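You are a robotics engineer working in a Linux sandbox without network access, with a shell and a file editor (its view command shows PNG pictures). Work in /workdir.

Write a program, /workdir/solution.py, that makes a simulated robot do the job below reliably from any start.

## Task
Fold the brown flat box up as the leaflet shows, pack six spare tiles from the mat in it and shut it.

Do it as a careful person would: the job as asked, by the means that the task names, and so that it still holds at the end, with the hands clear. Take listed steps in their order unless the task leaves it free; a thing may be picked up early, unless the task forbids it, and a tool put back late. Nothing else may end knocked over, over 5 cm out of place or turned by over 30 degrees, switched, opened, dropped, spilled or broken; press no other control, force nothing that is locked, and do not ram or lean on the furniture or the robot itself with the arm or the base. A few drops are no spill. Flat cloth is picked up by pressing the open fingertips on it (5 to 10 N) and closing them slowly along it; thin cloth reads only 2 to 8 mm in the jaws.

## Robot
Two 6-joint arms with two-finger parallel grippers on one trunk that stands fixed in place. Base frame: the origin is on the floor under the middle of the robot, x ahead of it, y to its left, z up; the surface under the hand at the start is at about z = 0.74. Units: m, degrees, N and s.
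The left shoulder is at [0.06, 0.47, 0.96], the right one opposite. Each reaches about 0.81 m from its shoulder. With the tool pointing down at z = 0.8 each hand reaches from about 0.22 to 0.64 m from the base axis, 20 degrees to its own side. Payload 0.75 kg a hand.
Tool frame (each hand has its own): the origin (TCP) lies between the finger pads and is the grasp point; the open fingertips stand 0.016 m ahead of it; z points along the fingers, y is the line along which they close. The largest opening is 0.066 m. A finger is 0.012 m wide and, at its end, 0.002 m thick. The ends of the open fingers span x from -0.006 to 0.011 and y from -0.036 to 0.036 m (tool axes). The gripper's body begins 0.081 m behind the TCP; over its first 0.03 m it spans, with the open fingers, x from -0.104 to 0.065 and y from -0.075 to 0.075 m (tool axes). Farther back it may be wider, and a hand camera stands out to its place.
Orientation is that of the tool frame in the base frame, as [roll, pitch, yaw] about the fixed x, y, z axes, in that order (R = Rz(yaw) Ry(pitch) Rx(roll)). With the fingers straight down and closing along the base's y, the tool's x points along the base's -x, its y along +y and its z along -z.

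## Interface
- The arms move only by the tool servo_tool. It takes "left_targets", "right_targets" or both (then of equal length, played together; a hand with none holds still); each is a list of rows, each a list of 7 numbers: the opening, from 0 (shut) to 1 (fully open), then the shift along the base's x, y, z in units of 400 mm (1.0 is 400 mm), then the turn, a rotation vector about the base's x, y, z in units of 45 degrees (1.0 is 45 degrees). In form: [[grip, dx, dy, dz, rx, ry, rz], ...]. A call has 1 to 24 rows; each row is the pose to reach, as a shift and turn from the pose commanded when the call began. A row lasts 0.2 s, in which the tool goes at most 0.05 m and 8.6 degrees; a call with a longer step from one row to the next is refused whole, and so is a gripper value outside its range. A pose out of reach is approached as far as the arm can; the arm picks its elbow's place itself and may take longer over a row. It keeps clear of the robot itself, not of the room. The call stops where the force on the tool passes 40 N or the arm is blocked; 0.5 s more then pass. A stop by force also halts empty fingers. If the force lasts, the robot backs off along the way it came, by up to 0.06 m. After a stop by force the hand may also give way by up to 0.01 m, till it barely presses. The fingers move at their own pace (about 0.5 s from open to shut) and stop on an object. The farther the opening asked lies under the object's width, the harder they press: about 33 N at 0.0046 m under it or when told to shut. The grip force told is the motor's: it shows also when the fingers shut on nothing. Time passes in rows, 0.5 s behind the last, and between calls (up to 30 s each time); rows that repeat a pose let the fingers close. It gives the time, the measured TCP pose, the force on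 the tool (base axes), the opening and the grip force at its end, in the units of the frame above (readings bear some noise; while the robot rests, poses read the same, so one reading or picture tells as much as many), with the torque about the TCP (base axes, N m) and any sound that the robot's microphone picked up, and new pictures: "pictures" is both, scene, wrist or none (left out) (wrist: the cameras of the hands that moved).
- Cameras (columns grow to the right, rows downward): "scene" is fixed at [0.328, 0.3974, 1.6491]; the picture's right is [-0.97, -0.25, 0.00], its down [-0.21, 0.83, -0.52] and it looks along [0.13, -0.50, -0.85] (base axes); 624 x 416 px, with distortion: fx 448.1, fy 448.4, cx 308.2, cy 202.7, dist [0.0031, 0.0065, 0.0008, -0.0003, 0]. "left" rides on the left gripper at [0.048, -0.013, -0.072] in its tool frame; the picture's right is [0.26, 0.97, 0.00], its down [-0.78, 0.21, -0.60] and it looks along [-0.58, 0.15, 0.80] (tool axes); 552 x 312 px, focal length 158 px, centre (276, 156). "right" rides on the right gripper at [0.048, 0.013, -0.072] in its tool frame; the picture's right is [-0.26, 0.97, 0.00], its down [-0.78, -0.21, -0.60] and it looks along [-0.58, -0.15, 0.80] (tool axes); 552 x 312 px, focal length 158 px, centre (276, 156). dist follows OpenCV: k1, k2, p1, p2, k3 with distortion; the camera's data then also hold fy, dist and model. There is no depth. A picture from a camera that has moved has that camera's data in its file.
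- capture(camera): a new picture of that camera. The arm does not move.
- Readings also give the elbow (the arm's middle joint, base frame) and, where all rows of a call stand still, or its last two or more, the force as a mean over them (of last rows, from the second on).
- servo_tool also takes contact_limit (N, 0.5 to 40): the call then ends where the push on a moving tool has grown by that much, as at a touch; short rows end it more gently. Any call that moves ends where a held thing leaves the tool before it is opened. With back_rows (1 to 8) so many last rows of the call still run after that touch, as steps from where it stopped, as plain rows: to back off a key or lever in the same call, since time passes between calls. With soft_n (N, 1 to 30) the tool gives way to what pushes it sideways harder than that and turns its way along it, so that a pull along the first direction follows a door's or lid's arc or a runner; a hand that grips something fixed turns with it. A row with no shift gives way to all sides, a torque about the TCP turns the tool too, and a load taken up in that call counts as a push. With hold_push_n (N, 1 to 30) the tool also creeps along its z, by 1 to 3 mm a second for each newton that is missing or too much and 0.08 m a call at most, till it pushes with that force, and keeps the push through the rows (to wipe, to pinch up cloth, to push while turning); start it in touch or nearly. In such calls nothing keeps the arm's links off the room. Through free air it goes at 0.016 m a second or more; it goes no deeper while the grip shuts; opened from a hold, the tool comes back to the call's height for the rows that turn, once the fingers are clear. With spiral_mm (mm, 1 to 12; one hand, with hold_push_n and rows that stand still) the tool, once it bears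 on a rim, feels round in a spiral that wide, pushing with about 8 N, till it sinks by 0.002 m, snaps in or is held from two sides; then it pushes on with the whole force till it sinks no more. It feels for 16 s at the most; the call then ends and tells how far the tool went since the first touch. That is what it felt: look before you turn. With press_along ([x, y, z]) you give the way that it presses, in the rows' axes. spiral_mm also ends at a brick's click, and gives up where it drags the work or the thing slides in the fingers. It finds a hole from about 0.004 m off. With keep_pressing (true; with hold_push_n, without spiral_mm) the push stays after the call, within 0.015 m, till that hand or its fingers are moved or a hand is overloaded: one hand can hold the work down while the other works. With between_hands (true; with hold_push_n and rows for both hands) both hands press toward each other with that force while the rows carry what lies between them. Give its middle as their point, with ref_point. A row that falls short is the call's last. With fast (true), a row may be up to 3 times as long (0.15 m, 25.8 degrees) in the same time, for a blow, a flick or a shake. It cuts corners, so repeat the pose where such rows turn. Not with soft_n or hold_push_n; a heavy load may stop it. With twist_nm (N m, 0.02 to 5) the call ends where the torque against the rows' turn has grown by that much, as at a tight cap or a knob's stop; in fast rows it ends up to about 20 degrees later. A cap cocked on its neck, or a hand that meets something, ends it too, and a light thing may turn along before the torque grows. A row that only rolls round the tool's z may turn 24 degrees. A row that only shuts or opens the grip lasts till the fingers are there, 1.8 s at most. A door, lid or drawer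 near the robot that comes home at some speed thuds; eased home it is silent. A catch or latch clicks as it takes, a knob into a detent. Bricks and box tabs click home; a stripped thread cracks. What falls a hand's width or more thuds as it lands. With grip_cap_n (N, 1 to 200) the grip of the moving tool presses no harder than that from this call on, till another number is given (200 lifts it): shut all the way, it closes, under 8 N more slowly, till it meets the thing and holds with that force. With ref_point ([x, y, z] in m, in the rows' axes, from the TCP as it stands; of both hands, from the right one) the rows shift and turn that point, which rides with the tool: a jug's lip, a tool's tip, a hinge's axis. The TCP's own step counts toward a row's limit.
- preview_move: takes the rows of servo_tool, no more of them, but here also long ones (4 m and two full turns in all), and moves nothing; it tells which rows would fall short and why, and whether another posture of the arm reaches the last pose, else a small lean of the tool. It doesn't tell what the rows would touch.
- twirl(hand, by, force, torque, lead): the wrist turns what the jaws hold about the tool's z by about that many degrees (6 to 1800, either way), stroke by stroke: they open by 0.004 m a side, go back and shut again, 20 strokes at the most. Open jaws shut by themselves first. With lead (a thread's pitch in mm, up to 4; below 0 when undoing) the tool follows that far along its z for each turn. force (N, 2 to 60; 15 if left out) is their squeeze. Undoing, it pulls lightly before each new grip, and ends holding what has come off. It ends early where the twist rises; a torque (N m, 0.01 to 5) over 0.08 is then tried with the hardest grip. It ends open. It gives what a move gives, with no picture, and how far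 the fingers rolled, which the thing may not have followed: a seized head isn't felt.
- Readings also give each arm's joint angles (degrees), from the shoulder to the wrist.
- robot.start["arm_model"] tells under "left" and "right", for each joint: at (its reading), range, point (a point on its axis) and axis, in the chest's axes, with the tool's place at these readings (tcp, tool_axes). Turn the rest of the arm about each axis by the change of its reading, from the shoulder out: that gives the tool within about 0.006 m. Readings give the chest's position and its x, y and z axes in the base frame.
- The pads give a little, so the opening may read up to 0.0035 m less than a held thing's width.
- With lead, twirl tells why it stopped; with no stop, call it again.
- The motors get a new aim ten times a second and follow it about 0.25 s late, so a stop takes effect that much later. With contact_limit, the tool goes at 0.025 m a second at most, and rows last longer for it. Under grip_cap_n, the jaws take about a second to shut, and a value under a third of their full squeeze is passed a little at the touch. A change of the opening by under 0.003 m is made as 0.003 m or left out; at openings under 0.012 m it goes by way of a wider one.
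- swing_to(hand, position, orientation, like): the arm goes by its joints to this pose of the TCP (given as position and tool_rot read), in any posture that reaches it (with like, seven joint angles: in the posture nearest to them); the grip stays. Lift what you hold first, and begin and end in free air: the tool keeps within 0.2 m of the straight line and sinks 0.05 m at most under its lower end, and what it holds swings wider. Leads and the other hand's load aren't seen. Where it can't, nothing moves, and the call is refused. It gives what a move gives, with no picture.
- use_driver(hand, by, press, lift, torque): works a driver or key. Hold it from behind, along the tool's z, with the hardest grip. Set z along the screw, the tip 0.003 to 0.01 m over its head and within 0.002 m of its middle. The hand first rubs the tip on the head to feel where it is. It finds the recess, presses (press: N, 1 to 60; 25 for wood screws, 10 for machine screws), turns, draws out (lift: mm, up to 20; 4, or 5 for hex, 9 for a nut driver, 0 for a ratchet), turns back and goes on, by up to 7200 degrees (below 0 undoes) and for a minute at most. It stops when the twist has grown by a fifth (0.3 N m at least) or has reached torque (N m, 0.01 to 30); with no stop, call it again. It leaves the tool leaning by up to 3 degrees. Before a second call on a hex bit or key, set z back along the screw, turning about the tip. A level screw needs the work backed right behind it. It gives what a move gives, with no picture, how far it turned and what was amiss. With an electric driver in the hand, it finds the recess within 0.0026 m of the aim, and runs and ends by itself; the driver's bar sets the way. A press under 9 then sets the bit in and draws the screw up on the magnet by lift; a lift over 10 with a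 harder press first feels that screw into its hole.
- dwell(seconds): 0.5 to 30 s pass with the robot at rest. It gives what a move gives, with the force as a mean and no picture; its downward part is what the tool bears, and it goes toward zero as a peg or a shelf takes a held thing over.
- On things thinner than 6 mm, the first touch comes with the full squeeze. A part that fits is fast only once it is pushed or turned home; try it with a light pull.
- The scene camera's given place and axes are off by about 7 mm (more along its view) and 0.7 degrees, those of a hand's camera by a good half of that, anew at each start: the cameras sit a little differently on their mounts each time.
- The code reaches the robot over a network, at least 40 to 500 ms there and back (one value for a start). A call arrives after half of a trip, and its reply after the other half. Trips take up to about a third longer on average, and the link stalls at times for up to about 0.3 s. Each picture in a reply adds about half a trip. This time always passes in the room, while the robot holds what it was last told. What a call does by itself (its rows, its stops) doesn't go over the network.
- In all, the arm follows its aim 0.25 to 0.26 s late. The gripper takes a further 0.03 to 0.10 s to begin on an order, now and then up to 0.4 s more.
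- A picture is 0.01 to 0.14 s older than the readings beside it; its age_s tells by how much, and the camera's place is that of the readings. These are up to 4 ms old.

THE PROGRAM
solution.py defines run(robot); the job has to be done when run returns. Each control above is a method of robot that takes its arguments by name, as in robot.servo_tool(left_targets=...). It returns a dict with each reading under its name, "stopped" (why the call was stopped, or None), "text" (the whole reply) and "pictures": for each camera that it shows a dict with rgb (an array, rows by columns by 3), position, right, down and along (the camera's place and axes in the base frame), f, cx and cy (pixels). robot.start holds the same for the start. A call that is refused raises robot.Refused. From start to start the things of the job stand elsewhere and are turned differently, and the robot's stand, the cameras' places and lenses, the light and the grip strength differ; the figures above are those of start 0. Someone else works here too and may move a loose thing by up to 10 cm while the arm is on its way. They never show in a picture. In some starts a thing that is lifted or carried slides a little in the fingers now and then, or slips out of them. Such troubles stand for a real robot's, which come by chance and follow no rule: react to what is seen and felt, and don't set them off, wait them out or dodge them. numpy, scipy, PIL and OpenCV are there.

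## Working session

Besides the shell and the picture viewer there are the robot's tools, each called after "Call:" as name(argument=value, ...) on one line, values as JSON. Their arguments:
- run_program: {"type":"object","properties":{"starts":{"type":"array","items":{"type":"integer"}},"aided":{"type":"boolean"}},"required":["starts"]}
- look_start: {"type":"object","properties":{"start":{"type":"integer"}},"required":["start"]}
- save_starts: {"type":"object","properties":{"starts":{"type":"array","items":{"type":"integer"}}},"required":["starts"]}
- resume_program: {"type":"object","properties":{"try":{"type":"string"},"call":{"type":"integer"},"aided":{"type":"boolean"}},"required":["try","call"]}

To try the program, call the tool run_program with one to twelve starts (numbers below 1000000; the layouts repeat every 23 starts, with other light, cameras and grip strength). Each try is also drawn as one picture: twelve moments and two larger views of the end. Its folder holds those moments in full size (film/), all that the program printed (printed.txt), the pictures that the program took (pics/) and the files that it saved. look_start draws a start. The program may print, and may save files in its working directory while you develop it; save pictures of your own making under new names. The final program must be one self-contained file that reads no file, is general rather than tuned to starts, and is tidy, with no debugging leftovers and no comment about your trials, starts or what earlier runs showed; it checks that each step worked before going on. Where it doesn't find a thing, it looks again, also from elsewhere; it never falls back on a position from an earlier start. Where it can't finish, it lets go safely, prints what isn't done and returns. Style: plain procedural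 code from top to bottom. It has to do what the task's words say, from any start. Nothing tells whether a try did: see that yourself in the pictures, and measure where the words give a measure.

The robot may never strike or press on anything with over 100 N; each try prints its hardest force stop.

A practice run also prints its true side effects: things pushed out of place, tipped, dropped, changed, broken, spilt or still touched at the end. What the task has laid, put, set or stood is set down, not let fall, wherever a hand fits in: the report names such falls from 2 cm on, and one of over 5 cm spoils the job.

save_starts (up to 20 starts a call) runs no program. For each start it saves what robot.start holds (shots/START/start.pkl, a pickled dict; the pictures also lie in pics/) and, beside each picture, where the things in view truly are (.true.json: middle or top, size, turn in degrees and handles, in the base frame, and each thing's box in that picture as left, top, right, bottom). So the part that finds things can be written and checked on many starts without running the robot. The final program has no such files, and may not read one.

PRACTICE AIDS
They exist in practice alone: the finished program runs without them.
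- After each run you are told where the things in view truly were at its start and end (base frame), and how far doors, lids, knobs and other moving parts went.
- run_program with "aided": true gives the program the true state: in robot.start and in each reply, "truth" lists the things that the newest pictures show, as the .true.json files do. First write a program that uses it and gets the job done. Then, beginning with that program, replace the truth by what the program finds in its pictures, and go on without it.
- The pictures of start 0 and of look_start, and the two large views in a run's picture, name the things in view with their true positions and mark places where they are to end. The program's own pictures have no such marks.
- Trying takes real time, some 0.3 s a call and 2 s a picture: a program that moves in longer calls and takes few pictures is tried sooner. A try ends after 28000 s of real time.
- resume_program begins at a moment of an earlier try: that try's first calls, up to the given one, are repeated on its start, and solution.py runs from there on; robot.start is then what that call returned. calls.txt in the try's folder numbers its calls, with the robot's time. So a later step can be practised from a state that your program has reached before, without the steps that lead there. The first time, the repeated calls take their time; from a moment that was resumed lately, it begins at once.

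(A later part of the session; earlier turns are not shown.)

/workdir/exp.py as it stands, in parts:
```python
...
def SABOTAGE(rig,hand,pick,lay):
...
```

Call:
run_program(starts=[50,56,57,58,60,63,65,68], aided=true)

```text
start 50: the program ran to its end; ended at 2036 s after 1231 calls; force stops 0; side effects: none; picture: runs/094_start50/film.png
truly, at the start (base frame, m): brown flat box middle [0.347, -0.269, 0.741], turned -61.0 degrees; spare tile middle [0.432, 0.228, 0.757], turned 125.0 degrees; brown flat box inside top [0.348, -0.268, 0.743], turned -61.0 degrees; spare tile middle [0.487, 0.164, 0.757], turned 135.0 degrees; spare tile middle [0.358, 0.053, 0.757], turned 128.0 degrees; spare tile middle [0.303, 0.117, 0.757], turned 126.0 degrees; spare tile middle [0.368, 0.172, 0.757], turned 138.0 degrees; spare tile middle [0.422, 0.109, 0.757], turned 133.0 degrees; mat middle [0.395, 0.141, 0.744], turned 131.0 degrees; brown flat box left back ear middle [0.37, -0.116, 0.741], turned to 0.0 degrees (shut 90.0, open 0.0); brown flat box back wall middle [0.43, -0.222, 0.741], turned to -0.0 degrees (shut 90.0, open 0.0); brown flat box left side middle [0.287, -0.162, 0.741], turned to 0.0 degrees (shut 90.0, open 0.0); brown flat box left lid wing middle [0.456, -0.078, 0.741], turned to 0.0 degrees (shut 90.0, open 0.0); brown flat box lid middle [0.509, -0.178, 0.741], turned to 0.0 degrees (shut 90.0, open 0.0); brown flat box left front ear middle [0.201, -0.21, 0.741], turned to -0.0 degrees (shut 90.0, open 0.0); brown flat box front wall middle [0.263, -0.316, 0.741], turned to -0.0 degrees (shut 90.0, open 0.0)
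truly, at the end (base frame, m): brown flat box inside top [0.338, -0.17, 0.743], turned -140.0 degrees; brown flat box right lid wing middle [0.263, -0.234, 0.765], turned to 87.4 degrees (shut 90.0, open 0.0); brown flat box right side middle [0.258, -0.234, 0.763], turned to 89.4 degrees (shut 90.0, open 0.0); brown flat box back wall middle [0.384, -0.226, 0.763], turned to 90.0 degrees (shut 90.0, open 0.0); mat middle [0.395, 0.141, 0.744], turned 131.0 degrees; brown flat box lid middle [0.34, -0.173, 0.781], turned to 92.7 degrees (shut 90.0, open 0.0); brown flat box wall top middle [0.291, -0.114, 0.784], turned to 91.6 degrees (shut 90.0, open 0.0); brown flat box lid flap middle [0.296, -0.12, 0.761], turned to 87.5 degrees (shut 90.0, open 0.0); brown flat box inner wall middle [0.293, -0.117, 0.763], turned to 87.4 degrees (shut 90.0, open 0.0); brown flat box front wall middle [0.289, -0.112, 0.763], turned to 89.3 degrees (shut 90.0, open 0.0); brown flat box left lid wing middle [0.413, -0.108, 0.765], turned to 87.5 degrees (shut 90.0, open 0.0); brown flat box left side middle [0.414, -0.103, 0.763], turned to 89.4 degrees (shut 90.0, open 0.0)
truly, parts that move: brown flat box left back ear turns from 90 (shut) to 0 (open) degrees: 0 at the start, -11 to 154.5 on the way, 89.6 at the end; brown flat box back wall turns from 90 (shut) to 0 (open) degrees: -0 at the start, -0.7 to 90.6 on the way, 90 at the end; brown flat box left side turns from 90 (shut) to 0 (open) degrees: 0 at the start, 0 to 141.4 on the way, 89.4 at the end; brown flat box left lid wing turns from 90 (shut) to 0 (open) degrees: 0 at the start, 0 to 126 on the way, 87.5 at the end; brown flat box lid turns from 90 (shut) to 0 (open) degrees: 0 at the start, 0 to 92.7 on the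 way, 92.7 at the end; brown flat box left front ear turns from 90 (shut) to 0 (open) degrees: -0 at the start, -10.7 to 156.8 on the way, 89.5 at the end; brown flat box front wall turns from 90 (shut) to 0 (open) degrees: -0 at the start, -1.7 to 92 on the way, 89.3 at the end; brown flat box right side turns from 90 (shut) to 0 (open) degrees: 0 at the start, 0 to 139.9 on the way, 89.4 at the end

start 56: the program ran to its end; ended at 1926 s after 1174 calls; force stops 0; side effects: none; picture: runs/094_start56/film.png
truly, at the start (base frame, m): brown flat box middle [0.47, -0.132, 0.741], turned 179.0 degrees; spare tile middle [0.404, 0.101, 0.757], turned -165.0 degrees; brown flat box inside top [0.47, -0.134, 0.743], turned 179.0 degrees; spare tile middle [0.375, 0.18, 0.757], turned -153.0 degrees; spare tile middle [0.424, 0.289, 0.757], turned -156.0 degrees; spare tile middle [0.453, 0.209, 0.757], turned -158.0 degrees; spare tile middle [0.483, 0.13, 0.757], turned -163.0 degrees; spare tile middle [0.345, 0.26, 0.757], turned -166.0 degrees; brown flat box right front ear middle [0.348, -0.033, 0.741], turned to -0.0 degrees (shut 90.0, open 0.0); brown flat box right side middle [0.347, -0.131, 0.741], turned to 0.0 degrees (shut 90.0, open 0.0); brown flat box front wall middle [0.471, -0.037, 0.741], turned to -0.0 degrees (shut 90.0, open 0.0); brown flat box wall top middle [0.472, -0.012, 0.741], turned to -0.0 degrees (shut 90.0, open 0.0); brown flat box inner wall middle [0.472, 0.013, 0.741], turned to 0.0 degrees (shut 90.0, open 0.0); mat middle [0.414, 0.195, 0.744], turned -160.0 degrees; brown flat box right back ear middle [0.346, -0.226, 0.741], turned to 0.0 degrees (shut 90.0, open 0.0); brown flat box back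 wall middle [0.469, -0.228, 0.741], turned to -0.0 degrees (shut 90.0, open 0.0)
truly, at the end (base frame, m): brown flat box inside top [0.325, -0.173, 0.743], turned -140.0 degrees; brown flat box right lid wing middle [0.251, -0.236, 0.765], turned to 87.5 degrees (shut 90.0, open 0.0); brown flat box right side middle [0.246, -0.236, 0.763], turned to 89.5 degrees (shut 90.0, open 0.0); mat middle [0.414, 0.195, 0.744], turned -160.0 degrees; brown flat box back wall middle [0.371, -0.229, 0.763], turned to 89.3 degrees (shut 90.0, open 0.0); brown flat box lid middle [0.328, -0.176, 0.781], turned to 93.5 degrees (shut 90.0, open 0.0); brown flat box wall top middle [0.279, -0.117, 0.784], turned to 92.5 degrees (shut 90.0, open 0.0); brown flat box lid flap middle [0.284, -0.122, 0.761], turned to 86.5 degrees (shut 90.0, open 0.0); brown flat box inner wall middle [0.281, -0.12, 0.763], turned to 86.6 degrees (shut 90.0, open 0.0); brown flat box front wall middle [0.277, -0.114, 0.763], turned to 89.3 degrees (shut 90.0, open 0.0); brown flat box left side middle [0.402, -0.107, 0.763], turned to 89.4 degrees (shut 90.0, open 0.0); orange work t-shirt middle [0.562, -0.719, 0.784], its own corners (two of the hem, then the upper outer ends) [[0.57, -0.812, 0.743], [0.544, -0.708, 0.742], [0.691, -0.799, 0.752], [0.503, -0.787, 0.741]], the middle of its top edge [0.594, -0.608, 0.745], 12% lying open
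truly, parts that move: brown flat box right front ear turns from 90 (shut) to 0 (open) degrees: -0 at the start, -13.4 to 158.7 on the way, 89.5 at the end; brown flat box right side turns from 90 (shut) to 0 (open) degrees: 0 at the start, 0 to 140.8 on the way, 89.5 at the end; brown flat box front wall turns from 90 (shut) to 0 (open) degrees: -0 at the start, -0.7 to 90.8 on the way, 89.3 at the end; brown flat box wall top turns from 90 (shut) to 0 (open) degrees: -0 at the start, -0.2 to 109.8 on the way, 92.5 at the end; brown flat box inner wall turns from 90 (shut) to 0 (open) degrees: 0 at the start, -4.6 to 107.3 on the way, 86.6 at the end; brown flat box right back ear turns from 90 (shut) to 0 (open) degrees: 0 at the start, -13.3 to 158.1 on the way, 89.5 at the end; brown flat box back wall turns from 90 (shut) to 0 (open) degrees: -0 at the start, -1.2 to 90.6 on the way, 89.3 at the end; brown flat box right lid wing turns from 90 (shut) to 0 (open) degrees: 0 at the start, 0 to 133 on the way, 87.5 at the end

start 57: the program ran to its end; ended at 1891 s after 1195 calls; force stops 0; side effects: none; picture: runs/094_start57/film.png
truly, at the start (base frame, m): brown flat box middle [0.465, -0.266, 0.741], turned -123.0 degrees; spare tile middle [0.468, 0.177, 0.757], turned -39.0 degrees; brown flat box inside top [0.466, -0.267, 0.743], turned -123.0 degrees; spare tile middle [0.421, 0.107, 0.757], turned -27.0 degrees; spare tile middle [0.374, 0.036, 0.757], turned -40.0 degrees; spare tile middle [0.304, 0.083, 0.757], turned -30.0 degrees; spare tile middle [0.399, 0.224, 0.757], turned -37.0 degrees; spare tile middle [0.351, 0.153, 0.757], turned -32.0 degrees; brown flat box wall top middle [0.363, -0.201, 0.741], turned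 to -0.0 degrees (shut 90.0, open 0.0); brown flat box inner wall middle [0.343, -0.188, 0.741], turned to 0.0 degrees (shut 90.0, open 0.0); brown flat box front wall middle [0.384, -0.215, 0.741], turned to -0.0 degrees (shut 90.0, open 0.0); brown flat box left front ear middle [0.449, -0.11, 0.741], turned to -0.0 degrees (shut 90.0, open 0.0); brown flat box left side middle [0.531, -0.163, 0.741], turned to 0.0 degrees (shut 90.0, open 0.0); brown flat box right front ear middle [0.316, -0.317, 0.741], turned to -0.0 degrees (shut 90.0, open 0.0); brown flat box right side middle [0.398, -0.37, 0.741], turned to 0.0 degrees (shut 90.0, open 0.0); mat middle [0.386, 0.13, 0.744], turned -34.0 degrees
truly, at the end (base frame, m): brown flat box inside top [0.339, -0.178, 0.743], turned -143.0 degrees; brown flat box right lid wing middle [0.262, -0.237, 0.765], turned to 87.5 degrees (shut 90.0, open 0.0); brown flat box right side middle [0.256, -0.237, 0.763], turned to 89.4 degrees (shut 90.0, open 0.0); brown flat box back wall middle [0.382, -0.236, 0.763], turned to 89.5 degrees (shut 90.0, open 0.0); brown flat box lid middle [0.341, -0.181, 0.781], turned to 93.3 degrees (shut 90.0, open 0.0); mat middle [0.386, 0.13, 0.744], turned -34.0 degrees; brown flat box wall top middle [0.296, -0.119, 0.784], turned to 91.2 degrees (shut 90.0, open 0.0); brown flat box lid flap middle [0.3, -0.125, 0.761], turned to 86.7 degrees (shut 90.0, open 0.0); brown flat box inner wall middle [0.298, -0.122, 0.763], turned to 87.8 degrees (shut 90.0, open 0.0); brown flat box front wall middle [0.294, -0.117, 0.763], turned to 89.3 degrees (shut 90.0, open 0.0); brown flat box left side middle [0.42, -0.116, 0.763], turned to 89.4 degrees (shut 90.0, open 0.0)
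truly, parts that move: brown flat box wall top turns from 90 (shut) to 0 (open) degrees: -0 at the start, -0.1 to 109 on the way, 91.2 at the end; brown flat box inner wall turns from 90 (shut) to 0 (open) degrees: 0 at the start, -4.3 to 108.9 on the way, 87.8 at the end; brown flat box front wall turns from 90 (shut) to 0 (open) degrees: -0 at the start, -1.6 to 92.1 on the way, 89.3 at the end; brown flat box left front ear turns from 90 (shut) to 0 (open) degrees: -0 at the start, -3.6 to 156.2 on the way, 89.5 at the end; brown flat box left side turns from 90 (shut) to 0 (open) degrees: 0 at the start, 0 to 136.2 on the way, 89.4 at the end; brown flat box right front ear turns from 90 (shut) to 0 (open) degrees: -0 at the start, -15.7 to 158.2 on the way, 89.5 at the end; brown flat box right side turns from 90 (shut) to 0 (open) degrees: 0 at the start, 0 to 141.8 on the way, 89.4 at the end; brown flat box right back ear turns from 90 (shut) to 0 (open) degrees: 0 at the start, -15.7 to 158.6 on the way, 89.5 at the end

start 58: the program ran to its end; ended at 2522 s after 1615 calls; force stops 5, the hardest at 50 N; side effects: none; picture: runs/094_start58/film.png
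truly, at the start (base frame, m): brown flat box middle [0.406, -0.203, 0.741], turned -130.0 degrees; spare tile middle [0.325, 0.159, 0.757], turned -80.0 degrees; brown flat box inside top [0.408, -0.204, 0.743], turned -130.0 degrees; spare tile middle [0.494, 0.175, 0.757], turned -87.0 degrees; spare tile middle [0.333, 0.075, 0.757], turned -90.0 degrees; spare tile middle [0.418, 0.083, 0.757], turned -77.0 degrees; spare tile middle [0.41, 0.167, 0.757], turned -82.0 degrees; spare tile middle [0.502, 0.092, 0.757], turned -89.0 degrees; brown flat box wall top middle [0.314, -0.125, 0.741], turned to -0.0 degrees (shut 90.0, open 0.0); brown flat box front wall middle [0.333, -0.141, 0.741], turned to -0.0 degrees (shut 90.0, open 0.0); brown flat box inner wall middle [0.295, -0.11, 0.741], turned to 0.0 degrees (shut 90.0, open 0.0); brown flat box left front ear middle [0.41, -0.046, 0.741], turned to -0.0 degrees (shut 90.0, open 0.0); mat middle [0.414, 0.125, 0.744], turned -84.0 degrees; brown flat box left side middle [0.486, -0.108, 0.741], turned to 0.0 degrees (shut 90.0, open 0.0); brown flat box right front ear middle [0.252, -0.234, 0.741], turned to -0.0 degrees (shut 90.0, open 0.0); brown flat box right side middle [0.327, -0.297, 0.741], turned to 0.0 degrees (shut 90.0, open 0.0)
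truly, at the end (base frame, m): brown flat box inside top [0.382, -0.098, 0.743], turned -140.0 degrees; brown flat box right back ear middle [0.367, -0.201, 0.763], turned to 89.4 degrees (shut 90.0, open 0.0); mat middle [0.414, 0.125, 0.744], turned -84.0 degrees; brown flat box right lid wing middle [0.307, -0.16, 0.78], turned to 87.2 degrees (shut 90.0, open 0.0); brown flat box right side middle [0.303, -0.161, 0.763], turned to 89.4 degrees (shut 90.0, open 0.0); brown flat box back wall middle [0.429, -0.154, 0.763], turned to 87.7 degrees (shut 90.0, open 0.0); brown flat box lid middle [0.386, -0.102, 0.796], turned to 82.8 degrees (shut 90.0, open 0.0); brown flat box wall top middle [0.336, -0.042, 0.784], turned to 92.8 degrees (shut 90.0, open 0.0); brown flat box lid flap middle [0.341, -0.048, 0.79], turned to 92.5 degrees (shut 90.0, open 0.0); brown flat box front wall middle [0.334, -0.039, 0.763], turned to 89.3 degrees (shut 90.0, open 0.0); brown flat box left side middle [0.46, -0.032, 0.763], turned to 89.7 degrees (shut 90.0, open 0.0); brown flat box inner wall middle [0.338, -0.045, 0.763], turned to 86.3 degrees (shut 90.0, open 0.0)
truly, parts that move: brown flat box wall top turns from 90 (shut) to 0 (open) degrees: -0 at the start, -0.2 to 108.9 on the way, 92.8 at the end; brown flat box front wall turns from 90 (shut) to 0 (open) degrees: -0 at the start, -1.5 to 92.9 on the way, 89.3 at the end; brown flat box inner wall turns from 90 (shut) to 0 (open) degrees: 0 at the start, -4.3 to 108.1 on the way, 86.3 at the end; brown flat box left front ear turns from 90 (shut) to 0 (open) degrees: -0 at the start, -7.4 to 154.3 on the way, 89.5 at the end; brown flat box left side turns from 90 (shut) to 0 (open) degrees: 0 at the start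, 0 to 138.2 on the way, 89.7 at the end; brown flat box right front ear turns from 90 (shut) to 0 (open) degrees: -0 at the start, -18 to 160.3 on the way, 89.5 at the end; brown flat box right side turns from 90 (shut) to 0 (open) degrees: 0 at the start, 0 to 142.8 on the way, 89.4 at the end; brown flat box right back ear turns from 90 (shut) to 0 (open) degrees: 0 at the start, -18 to 158.9 on the way, 89.4 at the end

start 60: the program ran to its end; ended at 2216 s after 1328 calls; force stops 2, the hardest at 40 N; side effects: none; picture: runs/094_start60/film.png
truly, at the start (base frame, m): brown flat box middle [0.416, -0.17, 0.741], turned -175.0 degrees; spare tile middle [0.389, 0.31, 0.757], turned 162.0 degrees; brown flat box inside top [0.416, -0.172, 0.743], turned -175.0 degrees; spare tile middle [0.434, 0.125, 0.757], turned 165.0 degrees; spare tile middle [0.352, 0.144, 0.757], turned 163.0 degrees; spare tile middle [0.453, 0.208, 0.757], turned 170.0 degrees; spare tile middle [0.371, 0.227, 0.757], turned 175.0 degrees; spare tile middle [0.471, 0.291, 0.757], turned 172.0 degrees; mat middle [0.412, 0.217, 0.744], turned 168.0 degrees; brown flat box right front ear middle [0.285, -0.084, 0.741], turned to -0.0 degrees (shut 90.0, open 0.0); brown flat box inner wall middle [0.403, -0.026, 0.741], turned to 0.0 degrees (shut 90.0, open 0.0); brown flat box wall top middle [0.405, -0.05, 0.741], turned to -0.0 degrees (shut 90.0, open 0.0); brown flat box front wall middle [0.407, -0.075, 0.741], turned to -0.0 degrees (shut 90.0, open 0.0); brown flat box right side middle [0.293, -0.181, 0.741], turned to 0.0 degrees (shut 90.0, open 0.0); brown flat box right back ear middle [0.302, -0.276, 0.741], turned to 0.0 degrees (shut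 90.0, open 0.0); brown flat box left front ear middle [0.53, -0.062, 0.741], turned to -0.0 degrees (shut 90.0, open 0.0)
truly, at the end (base frame, m): brown flat box inside top [0.343, -0.166, 0.743], turned -141.0 degrees; brown flat box right lid wing middle [0.268, -0.229, 0.765], turned to 87.5 degrees (shut 90.0, open 0.0); brown flat box right side middle [0.263, -0.229, 0.763], turned to 89.4 degrees (shut 90.0, open 0.0); mat middle [0.412, 0.217, 0.744], turned 167.0 degrees; brown flat box back wall middle [0.388, -0.222, 0.763], turned to 89.9 degrees (shut 90.0, open 0.0); brown flat box lid middle [0.345, -0.168, 0.781], turned to 92.9 degrees (shut 90.0, open 0.0); brown flat box wall top middle [0.297, -0.11, 0.784], turned to 91.1 degrees (shut 90.0, open 0.0); brown flat box lid flap middle [0.301, -0.115, 0.761], turned to 87.3 degrees (shut 90.0, open 0.0); brown flat box inner wall middle [0.299, -0.112, 0.763], turned to 88.0 degrees (shut 90.0, open 0.0); brown flat box front wall middle [0.294, -0.107, 0.763], turned to 89.3 degrees (shut 90.0, open 0.0); brown flat box left side middle [0.42, -0.1, 0.763], turned to 89.4 degrees (shut 90.0, open 0.0)
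truly, parts that move: brown flat box right front ear turns from 90 (shut) to 0 (open) degrees: -0 at the start, -13.6 to 158.3 on the way, 89.5 at the end; brown flat box inner wall turns from 90 (shut) to 0 (open) degrees: 0 at the start, -3.7 to 107 on the way, 88 at the end; brown flat box wall top turns from 90 (shut) to 0 (open) degrees: -0 at the start, -0.2 to 112 on the way, 91.1 at the end; brown flat box front wall turns from 90 (shut) to 0 (open) degrees: -0 at the start, -0.9 to 90.8 on the way, 89.3 at the end; brown flat box right side turns from 90 (shut) to 0 (open) degrees: 0 at the start, 0 to 141.4 on the way, 89.4 at the end; brown flat box right back ear turns from 90 (shut) to 0 (open) degrees: 0 at the start, -13.5 to 157.1 on the way, 89.5 at the end; brown flat box left front ear turns from 90 (shut) to 0 (open) degrees: -0 at the start, -2.2 to 156.7 on the way, 89.5 at the end; brown flat box back wall turns from 90 (shut) to 0 (open) degrees: -0 at the start, -1.3 to 90.6 on the way, 89.9 at the end

start 63: the program ran to its end; ended at 1765 s after 1136 calls; force stops 0; side effects: none; picture: runs/094_start63/film.png
truly, at the start (base frame, m): brown flat box middle [0.373, -0.13, 0.741], turned -95.0 degrees; spare tile middle [0.373, 0.157, 0.757], turned 130.0 degrees; brown flat box inside top [0.375, -0.13, 0.743], turned -95.0 degrees; spare tile middle [0.493, 0.158, 0.757], turned 137.0 degrees; spare tile middle [0.553, 0.219, 0.757], turned 139.0 degrees; spare tile middle [0.433, 0.098, 0.757], turned 132.0 degrees; spare tile middle [0.433, 0.218, 0.757], turned 142.0 degrees; spare tile middle [0.493, 0.278, 0.757], turned 129.0 degrees; mat middle [0.463, 0.188, 0.744], turned 135.0 degrees; brown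 flat box front wall middle [0.278, -0.122, 0.741], turned to -0.0 degrees (shut 90.0, open 0.0); brown flat box wall top middle [0.253, -0.12, 0.741], turned to -0.0 degrees (shut 90.0, open 0.0); brown flat box inner wall middle [0.228, -0.118, 0.741], turned to 0.0 degrees (shut 90.0, open 0.0); brown flat box left front ear middle [0.286, 0.0, 0.741], turned to -0.0 degrees (shut 90.0, open 0.0); brown flat box left side middle [0.383, -0.007, 0.741], turned to 0.0 degrees (shut 90.0, open 0.0); brown flat box right front ear middle [0.265, -0.245, 0.741], turned to -0.0 degrees (shut 90.0, open 0.0); brown flat box right side middle [0.363, -0.253, 0.741], turned to 0.0 degrees (shut 90.0, open 0.0)
truly, at the end (base frame, m): brown flat box inside top [0.346, -0.168, 0.743], turned -140.0 degrees; brown flat box right lid wing middle [0.272, -0.232, 0.765], turned to 87.4 degrees (shut 90.0, open 0.0); brown flat box right side middle [0.267, -0.233, 0.763], turned to 89.4 degrees (shut 90.0, open 0.0); brown flat box back wall middle [0.392, -0.224, 0.763], turned to 90.2 degrees (shut 90.0, open 0.0); mat middle [0.463, 0.188, 0.744], turned 135.0 degrees; brown flat box lid middle [0.348, -0.171, 0.781], turned to 92.6 degrees (shut 90.0, open 0.0); brown flat box wall top middle [0.299, -0.113, 0.785], turned to 90.1 degrees (shut 90.0, open 0.0); brown flat box inner wall middle [0.301, -0.116, 0.763], turned to 89.0 degrees (shut 90.0, open 0.0); brown flat box front wall middle [0.297, -0.11, 0.763], turned to 89.3 degrees (shut 90.0, open 0.0); brown flat box left side middle [0.422, -0.101, 0.763], turned to 89.4 degrees (shut 90.0, open 0.0); orange work t-shirt middle [0.562, -0.718, 0.784], its own corners (two of the hem, then the upper outer ends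) [[0.57, -0.812, 0.743], [0.544, -0.708, 0.742], [0.691, -0.799, 0.752], [0.503, -0.787, 0.741]], the middle of its top edge [0.594, -0.608, 0.745], 12% lying open
truly, parts that move: brown flat box front wall turns from 90 (shut) to 0 (open) degrees: -0 at the start, -1.5 to 91.6 on the way, 89.3 at the end; brown flat box wall top turns from 90 (shut) to 0 (open) degrees: -0 at the start, -0.2 to 104.9 on the way, 90.1 at the end; brown flat box inner wall turns from 90 (shut) to 0 (open) degrees: 0 at the start, -3.3 to 109 on the way, 89 at the end; brown flat box left front ear turns from 90 (shut) to 0 (open) degrees: -0 at the start, -6.8 to 156.5 on the way, 89.5 at the end; brown flat box left side turns from 90 (shut) to 0 (open) degrees: 0 at the start, 0 to 139.5 on the way, 89.4 at the end; brown flat box right front ear turns from 90 (shut) to 0 (open) degrees: -0 at the start, -23.3 to 158 on the way, 89.5 at the end; brown flat box right side turns from 90 (shut) to 0 (open) degrees: 0 at the start, 0 to 144.7 on the way, 89.4 at the end; brown flat box right back ear turns from 90 (shut) to 0 (open) degrees: 0 at the start, -23.3 to 159 on the way, 90 at the end

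start 65: the program ran to its end; ended at 2105 s after 1295 calls; force stops 4, the hardest at 56 N; side effects: none; picture: runs/094_start65/film.png
truly, at the start (base frame, m): brown flat box middle [0.405, -0.042, 0.741], turned -161.0 degrees; spare tile middle [0.489, 0.224, 0.757], turned 106.0 degrees; brown flat box inside top [0.406, -0.043, 0.743], turned -161.0 degrees; spare tile middle [0.322, 0.188, 0.757], turned 99.0 degrees; spare tile middle [0.405, 0.206, 0.757], turned 104.0 degrees; spare tile middle [0.305, 0.27, 0.757], turned 97.0 degrees; spare tile middle [0.388, 0.288, 0.757], turned 109.0 degrees; spare tile middle [0.471, 0.306, 0.757], turned 96.0 degrees; brown flat box right front ear middle [0.257, 0.011, 0.741], turned to -0.0 degrees (shut 90.0, open 0.0); brown flat box front wall middle [0.374, 0.049, 0.741], turned to -0.0 degrees (shut 90.0, open 0.0); brown flat box wall top middle [0.366, 0.073, 0.741], turned to -0.0 degrees (shut 90.0, open 0.0); brown flat box right side middle [0.289, -0.082, 0.741], turned to 0.0 degrees (shut 90.0, open 0.0); brown flat box inner wall middle [0.358, 0.096, 0.741], turned to 0.0 degrees (shut 90.0, open 0.0); mat middle [0.397, 0.247, 0.744], turned 102.0 degrees; brown flat box right back ear middle [0.32, -0.171, 0.741], turned to 0.0 degrees (shut 90.0, open 0.0); brown flat box back wall middle [0.436, -0.132, 0.741], turned to -0.0 degrees (shut 90.0, open 0.0)
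truly, at the end (base frame, m): brown flat box inside top [0.347, -0.155, 0.743], turned -136.0 degrees; brown flat box right lid wing middle [0.279, -0.225, 0.765], turned to 87.5 degrees (shut 90.0, open 0.0); brown flat box right side middle [0.274, -0.225, 0.763], turned to 89.4 degrees (shut 90.0, open 0.0); mat middle [0.397, 0.247, 0.744], turned 102.0 degrees; brown flat box back wall middle [0.398, -0.207, 0.763], turned to 89.8 degrees (shut 90.0, open 0.0); brown flat box lid middle [0.35, -0.158, 0.781], turned to 92.9 degrees (shut 90.0, open 0.0); brown flat box wall top middle [0.297, -0.103, 0.784], turned to 92.3 degrees (shut 90.0, open 0.0); brown flat box lid flap middle [0.302, -0.109, 0.761], turned to 87.2 degrees (shut 90.0, open 0.0); brown flat box inner wall middle [0.299, -0.106, 0.763], turned to 86.7 degrees (shut 90.0, open 0.0); orange work t-shirt middle [0.504, -0.625, 0.778], its own corners (two of the hem, then the upper outer ends) [[0.52, -0.713, 0.742], [0.492, -0.608, 0.742], [0.649, -0.686, 0.752], [0.453, -0.687, 0.741]], the middle of its top edge [0.544, -0.505, 0.744], 13% lying open; brown flat box front wall middle [0.294, -0.101, 0.763], turned to 89.3 degrees (shut 90.0, open 0.0); brown flat box left side middle [0.419, -0.083, 0.763], turned to 89.5 degrees (shut 90.0, open 0.0)
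truly, parts that move: brown flat box right front ear turns from 90 (shut) to 0 (open) degrees: -0 at the start, -16.5 to 158.4 on the way, 89.5 at the end; brown flat box front wall turns from 90 (shut) to 0 (open) degrees: -0 at the start, -0.7 to 91.9 on the way, 89.3 at the end; brown flat box wall top turns from 90 (shut) to 0 (open) degrees: -0 at the start, -0.2 to 109.2 on the way, 92.3 at the end; brown flat box right side turns from 90 (shut) to 0 (open) degrees: 0 at the start, 0 to 142.2 on the way, 89.4 at the end; brown flat box inner wall turns from 90 (shut) to 0 (open) degrees: 0 at the start, -4.6 to 107.7 on the way, 86.7 at the end; brown flat box right back ear turns from 90 (shut) to 0 (open) degrees: 0 at the start, -16.5 to 158.7 on the way, 90.1 at the end; brown flat box back wall turns from 90 (shut) to 0 (open) degrees: -0 at the start, -0.6 to 90.6 on the way, 89.8 at the end; brown flat box left front ear turns from 90 (shut) to 0 (open) degrees: -0 at the start, -3.7 to 156.6 on the way, 89.5 at the end

start 68: the program ran to its end; ended at 1741 s after 1070 calls; force stops 0; side effects: none; picture: runs/094_start68/film.png
truly, at the start (base frame, m): brown flat box middle [0.404, -0.144, 0.741], turned 140.0 degrees; spare tile middle [0.467, 0.195, 0.757], turned 9.0 degrees; brown flat box inside top [0.403, -0.145, 0.743], turned 140.0 degrees; spare tile middle [0.385, 0.107, 0.757], turned 6.0 degrees; spare tile middle [0.469, 0.11, 0.757], turned -4.0 degrees; spare tile middle [0.38, 0.277, 0.757], turned -1.0 degrees; spare tile middle [0.383, 0.192, 0.757], turned 4.0 degrees; spare tile middle [0.464, 0.279, 0.757], turned -3.0 degrees; mat middle [0.425, 0.193, 0.744], turned 2.0 degrees; brown flat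 box right side middle [0.311, -0.064, 0.741], turned to 0.0 degrees (shut 90.0, open 0.0); brown flat box right back ear middle [0.249, -0.136, 0.741], turned to 0.0 degrees (shut 90.0, open 0.0); brown flat box right front ear middle [0.374, 0.011, 0.741], turned to -0.0 degrees (shut 90.0, open 0.0); brown flat box back wall middle [0.342, -0.217, 0.741], turned to -0.0 degrees (shut 90.0, open 0.0); brown flat box right lid wing middle [0.196, -0.214, 0.741], turned to 0.0 degrees (shut 90.0, open 0.0); brown flat box front wall middle [0.467, -0.071, 0.741], turned to -0.0 degrees (shut 90.0, open 0.0); brown flat box lid middle [0.284, -0.286, 0.741], turned to 0.0 degrees (shut 90.0, open 0.0)
truly, at the end (base frame, m): brown flat box inside top [0.344, -0.165, 0.743], turned -143.0 degrees; brown flat box right lid wing middle [0.267, -0.225, 0.765], turned to 87.5 degrees (shut 90.0, open 0.0); brown flat box right side middle [0.261, -0.224, 0.763], turned to 89.4 degrees (shut 90.0, open 0.0); brown flat box back wall middle [0.387, -0.223, 0.763], turned to 89.9 degrees (shut 90.0, open 0.0); mat middle [0.425, 0.193, 0.744], turned 2.0 degrees; brown flat box lid middle [0.346, -0.168, 0.781], turned to 92.8 degrees (shut 90.0, open 0.0); brown flat box wall top middle [0.3, -0.107, 0.784], turned to 91.6 degrees (shut 90.0, open 0.0); brown flat box lid flap middle [0.305, -0.113, 0.761], turned to 87.3 degrees (shut 90.0, open 0.0); brown flat box inner wall middle [0.303, -0.11, 0.763], turned to 87.5 degrees (shut 90.0, open 0.0); brown flat box front wall middle [0.298, -0.104, 0.763], turned to 89.3 degrees (shut 90.0, open 0.0); brown flat box left side middle [0.424, -0.103, 0.763], turned to 89.4 degrees (shut 90.0, open 0.0); orange work t-shirt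 middle [0.562, -0.719, 0.784], its own corners (two of the hem, then the upper outer ends) [[0.57, -0.812, 0.743], [0.544, -0.708, 0.742], [0.691, -0.799, 0.752], [0.503, -0.787, 0.741]], the middle of its top edge [0.594, -0.608, 0.745], 12% lying open
truly, parts that move: brown flat box right side turns from 90 (shut) to 0 (open) degrees: 0 at the start, 0 to 140.5 on the way, 89.4 at the end; brown flat box right back ear turns from 90 (shut) to 0 (open) degrees: 0 at the start, -12.7 to 159.2 on the way, 89.5 at the end; brown flat box right front ear turns from 90 (shut) to 0 (open) degrees: -0 at the start, -12.8 to 158.7 on the way, 89.5 at the end; brown flat box back wall turns from 90 (shut) to 0 (open) degrees: -0 at the start, -0.6 to 90.6 on the way, 89.9 at the end; brown flat box right lid wing turns from 90 (shut) to 0 (open) degrees: 0 at the start, 0 to 129.4 on the way, 87.5 at the end; brown flat box front wall turns from 90 (shut) to 0 (open) degrees: -0 at the start, -3 to 92 on the way, 89.3 at the end; brown flat box lid turns from 90 (shut) to 0 (open) degrees: 0 at the start, 0 to 92.8 on the way, 92.8 at the end; brown flat box inner wall turns from 90 (shut) to 0 (open) degrees: 0 at the start, -4.6 to 108.6 on the way, 87.5 at the end
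```

```bash
cd /workdir; cat > b2.sh <<'EOF'
#!/bin/sh
# only what went amiss
for d in runs/$1*; do echo "== $d"; grep -E "MARK [0-9]+ STEP 1[23]|MISHAP|FAILED|UNFIN|NOFIT|FIX box|STOPPED|SABOTAGE \(|lid seen|force on" $d/log.txt | sed -E 's/ F \[.*//; s/MARK ([0-9]*) STEP ([0-9]*) .* (t[0-9]*)$/#\2@\1/; s/a move was cut short: //; s/ \(the readings.*//; s/; the commanded.*//; s/^ *//; s/stopped in row [0-9]* //; s/the force on the tool passed its limit at//' | grep -v "^call" | cut -c1-${2:-70} | tr '\n' '|'; echo; done
EOF
chmod +x b2.sh; ./b2.sh 094
```

```text
== runs/094_start50
#12@734|SABOTAGE (10, -52)|MISHAP 913 sabotage|SABOTAGE (40, 5)|MISHAP 985 sabotage|#13@1092|1218 t2005 lid seen 91 85|1226 t2026 lid seen 90 87|
== runs/094_start56
MISHAP 472 out of reach|#12@760|#13@1038|1163 t1896 lid seen 90 87|1169 t1916 lid seen 90 88|
== runs/094_start57
#12@627|SABOTAGE (-10, -60)|MISHAP 714 sabotage|MISHAP 835 (left hand): the held thing left the tool|SABOTAGE (20, -78)|MISHAP 889 sabotage|MISHAP 956 (right hand): the held thing left the tool|#13@1031|MISHAP 1065 the back wall would not rise|1081 t1745 lid seen 29 -2|1184 t1864 lid seen 90 89|1191 t1883 lid seen 91 87|
== runs/094_start58
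#12@669|SABOTAGE (10, -52)|MISHAP 846 sabotage|SABOTAGE (40, 5)|MISHAP 922 sabotage|MISHAP 1287 only 5 tiles are in the box|#13@1359|1502 t2246 lid seen 91 78|MISHAP 1507 (right hand):  50 N|1521 t2296 lid seen 91 78|MISHAP 1525 (right hand):  49 N|1539 t2344 lid seen 90 79|MISHAP 1543 (right hand):  44 N|1558 t2394 lid seen 94 79|MISHAP 1562 (right hand):  42 N|1578 t2441 lid seen 90 80|MISHAP 1583 (right hand):  45 N|1600 t2490 lid seen 92 80|1608 t2512 lid seen 92 81|
== runs/094_start60
STOPPED 41|STOPPED 71|NOFIT 250 (73, 0.49625054682566283)|MISHAP 595 out of reach|#12@929|#13@1192|1317 t2187 lid seen 91 86|1323 t2206 lid seen 90 87|
== runs/094_start63
MISHAP 455 out of reach|#12@731|#13@1005|1124 t1736 lid seen 90 86|1131 t1756 lid seen 90 85|
== runs/094_start65
#12@674|SABOTAGE (-10, -60)|MISHAP 759 (right hand): the held thing left the tool|SABOTAGE (20, -78)|MISHAP 873 sabotage|MISHAP 904 (right hand): the held thing left the tool|#13@1028|MISHAP 1064 the back wall would not rise|1082 t1705 lid seen 26 4|1183 t1826 lid seen 90 86|1189 t1846 lid seen 41 38|FIX box 1194 [ 13.1 -22.4] -1.1189079332881136 (88, 0.5673133904773608|MISHAP 1195 (right hand):  44 N|1210 t1894 lid seen 52 22|MISHAP 1216 (right hand):  42 N|1232 t1944 lid seen 90 89|1239 t1965 lid seen 48 48|FIX box 1243 [ 11.9 -22.3] 0.14177682157264826 (99, 0.5613087149647922|MISHAP 1245 (right hand):  56 N|1259 t2012 lid seen 90 88|1264 t2031 lid seen 45 23|FIX box 1268 [ 11.8 -23.6] 0.39687079545186066 (93, 0.5558958265719504|MISHAP 1269 (right hand):  44 N|1284 t2077 lid seen 90 88|1290 t2096 lid seen 89 87|
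== runs/094_start68
#12@660|#13@940|1061 t1714 lid seen 91 87|1067 t1734 lid seen 91 86|
```

```bash
cd /workdir; ls -l --time-style=full-iso runs/094*/log.txt | awk '{print $7}' | cut -c1-8 | tr '\n' ' '; echo; sed -n '/MISHAP 922/,/STEP 13/p' runs/094_start58/log.txt | grep -v ferry | sed -E 's/ tip \[.*//; s/, /,/g' | cut -c1-250 | head -42; grep " slot " runs/094_start58/log.txt | tail -2 | sed 's/, /,/g'
```

```text
19:23:21 19:19:04 19:17:49 19:29:47 19:28:02 19:15:38 19:30:53 19:16:08 
MISHAP 922 sabotage
936  slot  4 seen [(-54,39),(3,40),(59,-19),(57,39)] true [(57,38,12,0),(-52,38,12,0),(4,39,12,0),(60,-19,12,180),(49,8,30,0)]
956 t1498 gripped F [1 0 6] gap 44.2/25
   tile [490.4 179.1   2.8   8. ]
959 t1505 lowered F [-1 -1  8] gap 44.2/24
972 t1525 gripped F [4 2 3] gap 44.2/25
   tile [ 363.   -42.  -145.8    1.5]
SABOTAGE None
975 t1532 lowered F [1 1 9] gap 44.2/24
980  slot  5 seen [(70,40),(72,-19),(3,-19),(-55,39),(-1,38),(35,5,'U')] true [(71,39,12,0),(-53,38,12,0),(0,39,12,0),(72,-18,12,180),(35,8,25,90),(4,-18,12,0)]
998  slot  5 seen [(71,40),(72,-19),(4,-20),(-55,39),(-1,39),(36,5,'U')] true [(70,40,12,0),(-53,39,12,0),(0,39,12,0),(72,-18,12,180),(35,8,25,90),(4,-18,12,0)]
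1015  slot  5 seen [(70,39),(72,-18),(3,-20),(-56,38),(-1,39),(35,6,'U')] true [(70,39,12,0),(-53,38,12,0),(0,39,12,0),(72,-18,12,180),(35,8,25,90),(4,-18,12,0)]
1030  slot  5 seen [(70,39),(72,-19),(4,-20),(-54,39),(0,39),(35,5,'U')] true [(70,39,12,0),(-53,38,12,0),(0,39,12,0),(72,-18,12,180),(35,8,25,90),(4,-18,12,0)]
1044  slot  5 seen [(71,40),(71,-19),(3,-20),(-55,39),(-1,38),(35,5,'U')] true [(71,40,12,0),(-53,39,12,0),(0,39,12,0),(72,-18,12,180),(35,8,25,90),(4,-18,12,0)]
1061  slot  5 seen [(71,39),(72,-18),(3,-19),(-55,39),(0,39),(36,5,'U')] true [(71,40,12,0),(-53,39,12,0),(1,39,12,0),(72,-18,12,180),(35,8,25,90),(4,-18,12,0)]
1077  slot  5 seen [(71,40),(72,-19),(3,-20),(-55,39),(-1,39),(35,5,'U')] true [(71,40,12,0),(-53,39,12,0),(0,39,12,0),(72,-18,12,180),(35,8,25,90),(4,-18,12,0)]
1094  slot  5 seen [(71,39),(72,-19),(3,-19),(-55,38),(0,38),(36,5,'U')] true [(71,40,12,0),(-53,39,12,0),(0,39,12,0),(72,-18,12,180),(35,8,25,90),(4,-18,12,0)]
1110  slot  5 seen [(71,39),(72,-18),(3,-20),(-55,38),(0,38),(35,6,'U')] true [(71,40,12,0),(-53,39,12,0),(0,39,12,0),(72,-18,12,180),(35,8,25,90),(4,-18,12,0)]
1127  slot  5 seen [(70,39),(72,-19),(3,-19),(-54,39),(0,38),(35,5,'U')] true [(71,40,12,0),(-53,39,12,0),(0,39,12,0),(72,-17,12,180),(35,8,25,90),(4,-18,12,0)]
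1143  slot  5 seen [(71,40),(72,-19),(3,-20),(-54,38),(0,38),(36,5,'U')] true [(71,40,12,0),(-53,39,12,0),(0,39,12,0),(72,-18,13,180),(35,8,25,90),(4,-18,12,0)]
1159  slot  5 seen [(71,39),(72,-18),(4,-19),(-55,38),(0,38),(35,6,'U')] true [(71,40,12,0),(-53,39,12,0),(0,39,12,0),(72,-18,13,180),(35,8,25,90),(4,-18,12,0)]
1175  slot  5 seen [(71,39),(72,-19),(3,-19),(-55,38),(0,38),(36,5,'U')] true [(71,40,13,0),(-53,39,12,0),(0,39,12,0),(72,-17,13,180),(35,9,26,90),(4,-18,13,0)]
1192  slot  5 seen [(71,39),(72,-19),(4,-20),(-55,38),(1,38),(35,6,'U')] true [(71,40,13,0),(-53,39,12,0),(1,39,12,0),(72,-17,13,180),(35,9,26,90),(4,-18,13,0)]
1207  slot  5 seen [(71,39),(72,-18),(3,-20),(-54,38),(0,38),(36,5,'U')] true [(71,39,13,0),(-53,39,12,0),(1,39,12,0),(72,-18,13,180),(35,8,26,90),(4,-18,13,0)]
1223  slot  5 seen [(72,39),(72,-19),(4,-20),(-54,39),(0,38),(36,5,'U')] true [(71,40,13,0),(-53,39,12,0),(0,39,13,0),(72,-18,13,180),(35,8,26,90),(4,-18,13,0)]
1241  slot  5 seen [(71,39),(73,-19),(4,-19),(-55,38),(0,38),(35,6,'U')] true [(71,40,13,0),(-53,39,12,0),(0,39,13,0),(72,-17,13,180),(35,8,26,90),(4,-18,13,0)]
1256  slot  5 seen [(71,40),(72,-19),(3,-20),(-54,38),(0,38),(36,5,'U')] true [(71,40,13,0),(-53,39,12,0),(0,39,13,0),(72,-18,13,180),(35,8,26,90),(4,-18,13,0)]
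1273  slot  5 seen [(71,39),(72,-19),(4,-20),(-54,39),(0,38),(35,5,'U')] true [(71,39,13,0),(-53,38,12,0),(0,39,13,0),(72,-18,13,180),(35,8,26,90),(4,-18,13,0)]
1287  slot  5 seen [(71,39),(72,-19),(4,-20),(-55,38),(0,38),(36,5,'U')] true [(71,40,13,0),(-53,39,13,0),(0,39,13,0),(72,-18,13,180),(35,8,26,90),(4,-18,13,0)]
MISHAP 1287 only 5 tiles are in the box
1303  slot  5 seen [(71,40),(72,-18),(3,-19),(-55,39),(-1,39),(35,6,'U')] true [(73,40,12,0),(-51,39,12,0),(2,40,12,0),(74,-17,12,180),(37,9,25,90),(6,-17,12,0)]
1321 t2005 gripped F [0 0 5] gap 44.2/25
   tile [ 368.5 -240.5   42.6   19. ]
1326 t2014 lowered F [ 9  3 10] gap 44.2/25
1333  slot  5 seen [(3,-19),(71,40),(72,-18),(-1,40),(-56,39),(-62,-125,'U')] true [(71,40,12,0),(-52,39,12,0),(1,40,12,0),(73,-18,12,180),(5,-17,12,0)]
1349 t2050 gripped F [3 2 5] gap 44.2/25
   tile [368.  -52.   33.2   1.5]
1352 t2057 lowered F [3 1 9] gap 44.2/25
1359  slot  6 seen [(70,39),(2,-20),(72,-18),(-2,39),(-56,39),(-59,-17)] true [(71,41,12,0),(-52,40,12,0),(1,40,12,0),(73,-17,12,180),(-56,-17,12,0),(5,-17,12,0)]
MARK 1359 STEP 13 shutting the lid t2064
1333  slot  5 seen [(3,-19),(71,40),(72,-18),(-1,40),(-56,39),(-62,-125,'U')] true [(71,40,12,0),(-52,39,12,0),(1,40,12,0),(73,-18,12,180),(5,-17,12,0)]
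1359  slot  6 seen [(70,39),(2,-20),(72,-18),(-2,39),(-56,39),(-59,-17)] true [(71,41,12,0),(-52,40,12,0),(1,40,12,0),(73,-17,12,180),(-56,-17,12,0),(5,-17,12,0)]
```

```bash
cd /workdir; for r in 56 60 63; do grep -B5 -A1 "MISHAP.*out of reach" runs/094_start$r/log.txt | cut -c1-260; echo; done; for r in 57 65; do grep -B5 "would not rise" runs/094_start$r/log.txt | cut -c1-200; echo; done
```

```text
  call 463 stopped in row 2 (left hand): the held thing left the tool; the commanded pose is now the measured one
465 t778 down F [0 1 3] gap 37.2/1 tip [ 55 -64  15] rim=86(85) front=87(80) inner=55(21) box[-14   3]-3 t0
467 t780 down F [1 1 6] gap 35.0/2 tip [ 56 -65   4]  box[-15   3]-3 t0
469 t783 squeezed F [ 1  7 12] gap 20.4/19 tip [ 55 -74   4] rim=81(85) inner=85(21) box[-16   4]-4 t0
  call 472 right hand out of reach, approached as far as the arm can: row 10 (row 10: the arm would meet the robot's body; short by 0.003 m and 6.0 degrees)
MISHAP 472 a move was cut short: out of reach
   FIX 486 inner 99 21

  call 586 stopped in row 2 (left hand): the held thing left the tool; the commanded pose is now the measured one
588 t996 down F [-1 -2  3] gap 36.0/2 tip [ 55 -63  12] rim=95(82) front=88(78) inner=48(27) box[-1  8]+0 t0
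590 t998 down F [ 4  2 18] gap 35.7/4 tip [ 54 -63   5]  box[-2  9]-1 t0
592 t1001 squeezed F [ 7 10 18] gap 23.4/20 tip [ 53 -70   5] rim=90(82) inner=71(27) box[-2  9]-1 t0
  call 595 right hand out of reach, approached as far as the arm can: row 10 (row 10: the arm would meet the robot's body; short by 0.002 m and 4.0 degrees)
MISHAP 595 a move was cut short: out of reach
  call 600 heard: click, click

  call 446 stopped in row 2 (left hand): the held thing left the tool; the commanded pose is now the measured one
448 t719 down F [0 1 3] gap 35.3/1 tip [ 55 -65  13] rim=98(85) inner=46(20) box[-2  3]-2 t1
450 t720 down F [1 1 9] gap 35.5/1 tip [ 55 -66   5] inner=50(20) box[-2  3]-2 t1
452 t723 squeezed F [ 8 13 17] gap 24.8/21 tip [ 54 -69   4] inner=62(20) box[-3  3]-2 t0
  call 455 right hand out of reach, approached as far as the arm can: row 10 (row 10: the arm would meet the robot's body; short by 0.003 m and 6.0 degrees)
MISHAP 455 a move was cut short: out of reach
   FIX 468 rim 70 84

1039 t1654 moved F [ 1  0 -1] gap 62.1/0 tip [99 -2 79]  box[ 0 -6]-1 t0
1050 t1676 held F [ 0  2 13] gap 1.7/33 tip [-99 -24  28]  box[-4 -7]+0 t0
1058 t1688 pinch F [3 0 0] gap 2.3/14 tip [  3 266  19] tuck=66(70) box[ -5 -11]+1 t0
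1062 t1695 lifted F [11  3  3] gap 2.6/14 tip [  2 105 191] tuck=51(70) lid=15(0) bearL=88(81) box[ -2 -12]+3 t0
1065 t1701 rest F [ 0 -1 -2] gap 40.6/0 tip [  1 205 167] tuck=60(64) bearL=83(81) lid=3(3) box[ 1 -5]+0 t0
MISHAP 1065 the back wall would not rise

1038 t1614 moved F [ 0  0 -3] gap 62.2/0 tip [102  -5  80]  box[ 1 -1]+0 t0
1048 t1633 held F [-1  1 17] gap 1.9/26 tip [-100  -23   29]  box[ 1 -6]+0 t0
1057 t1646 pinch F [ 2 -1  0] gap 2.2/14 tip [  0 266  20] wingL=60(57) box[ 0 -5]+2 t0
1061 t1653 lifted F [10  1  1] gap 2.2/13 tip [  2 106 189] tuck=48(69) lid=31(0) bearL=87(82) box[ 0 -5]+2 t0
1064 t1659 rest F [ 0  0 -2] gap 40.3/0 tip [  1 204 168] tuck=58(62) bearL=82(82) lid=12(11) box[2 2]-1 t0
MISHAP 1064 the back wall would not rise
```

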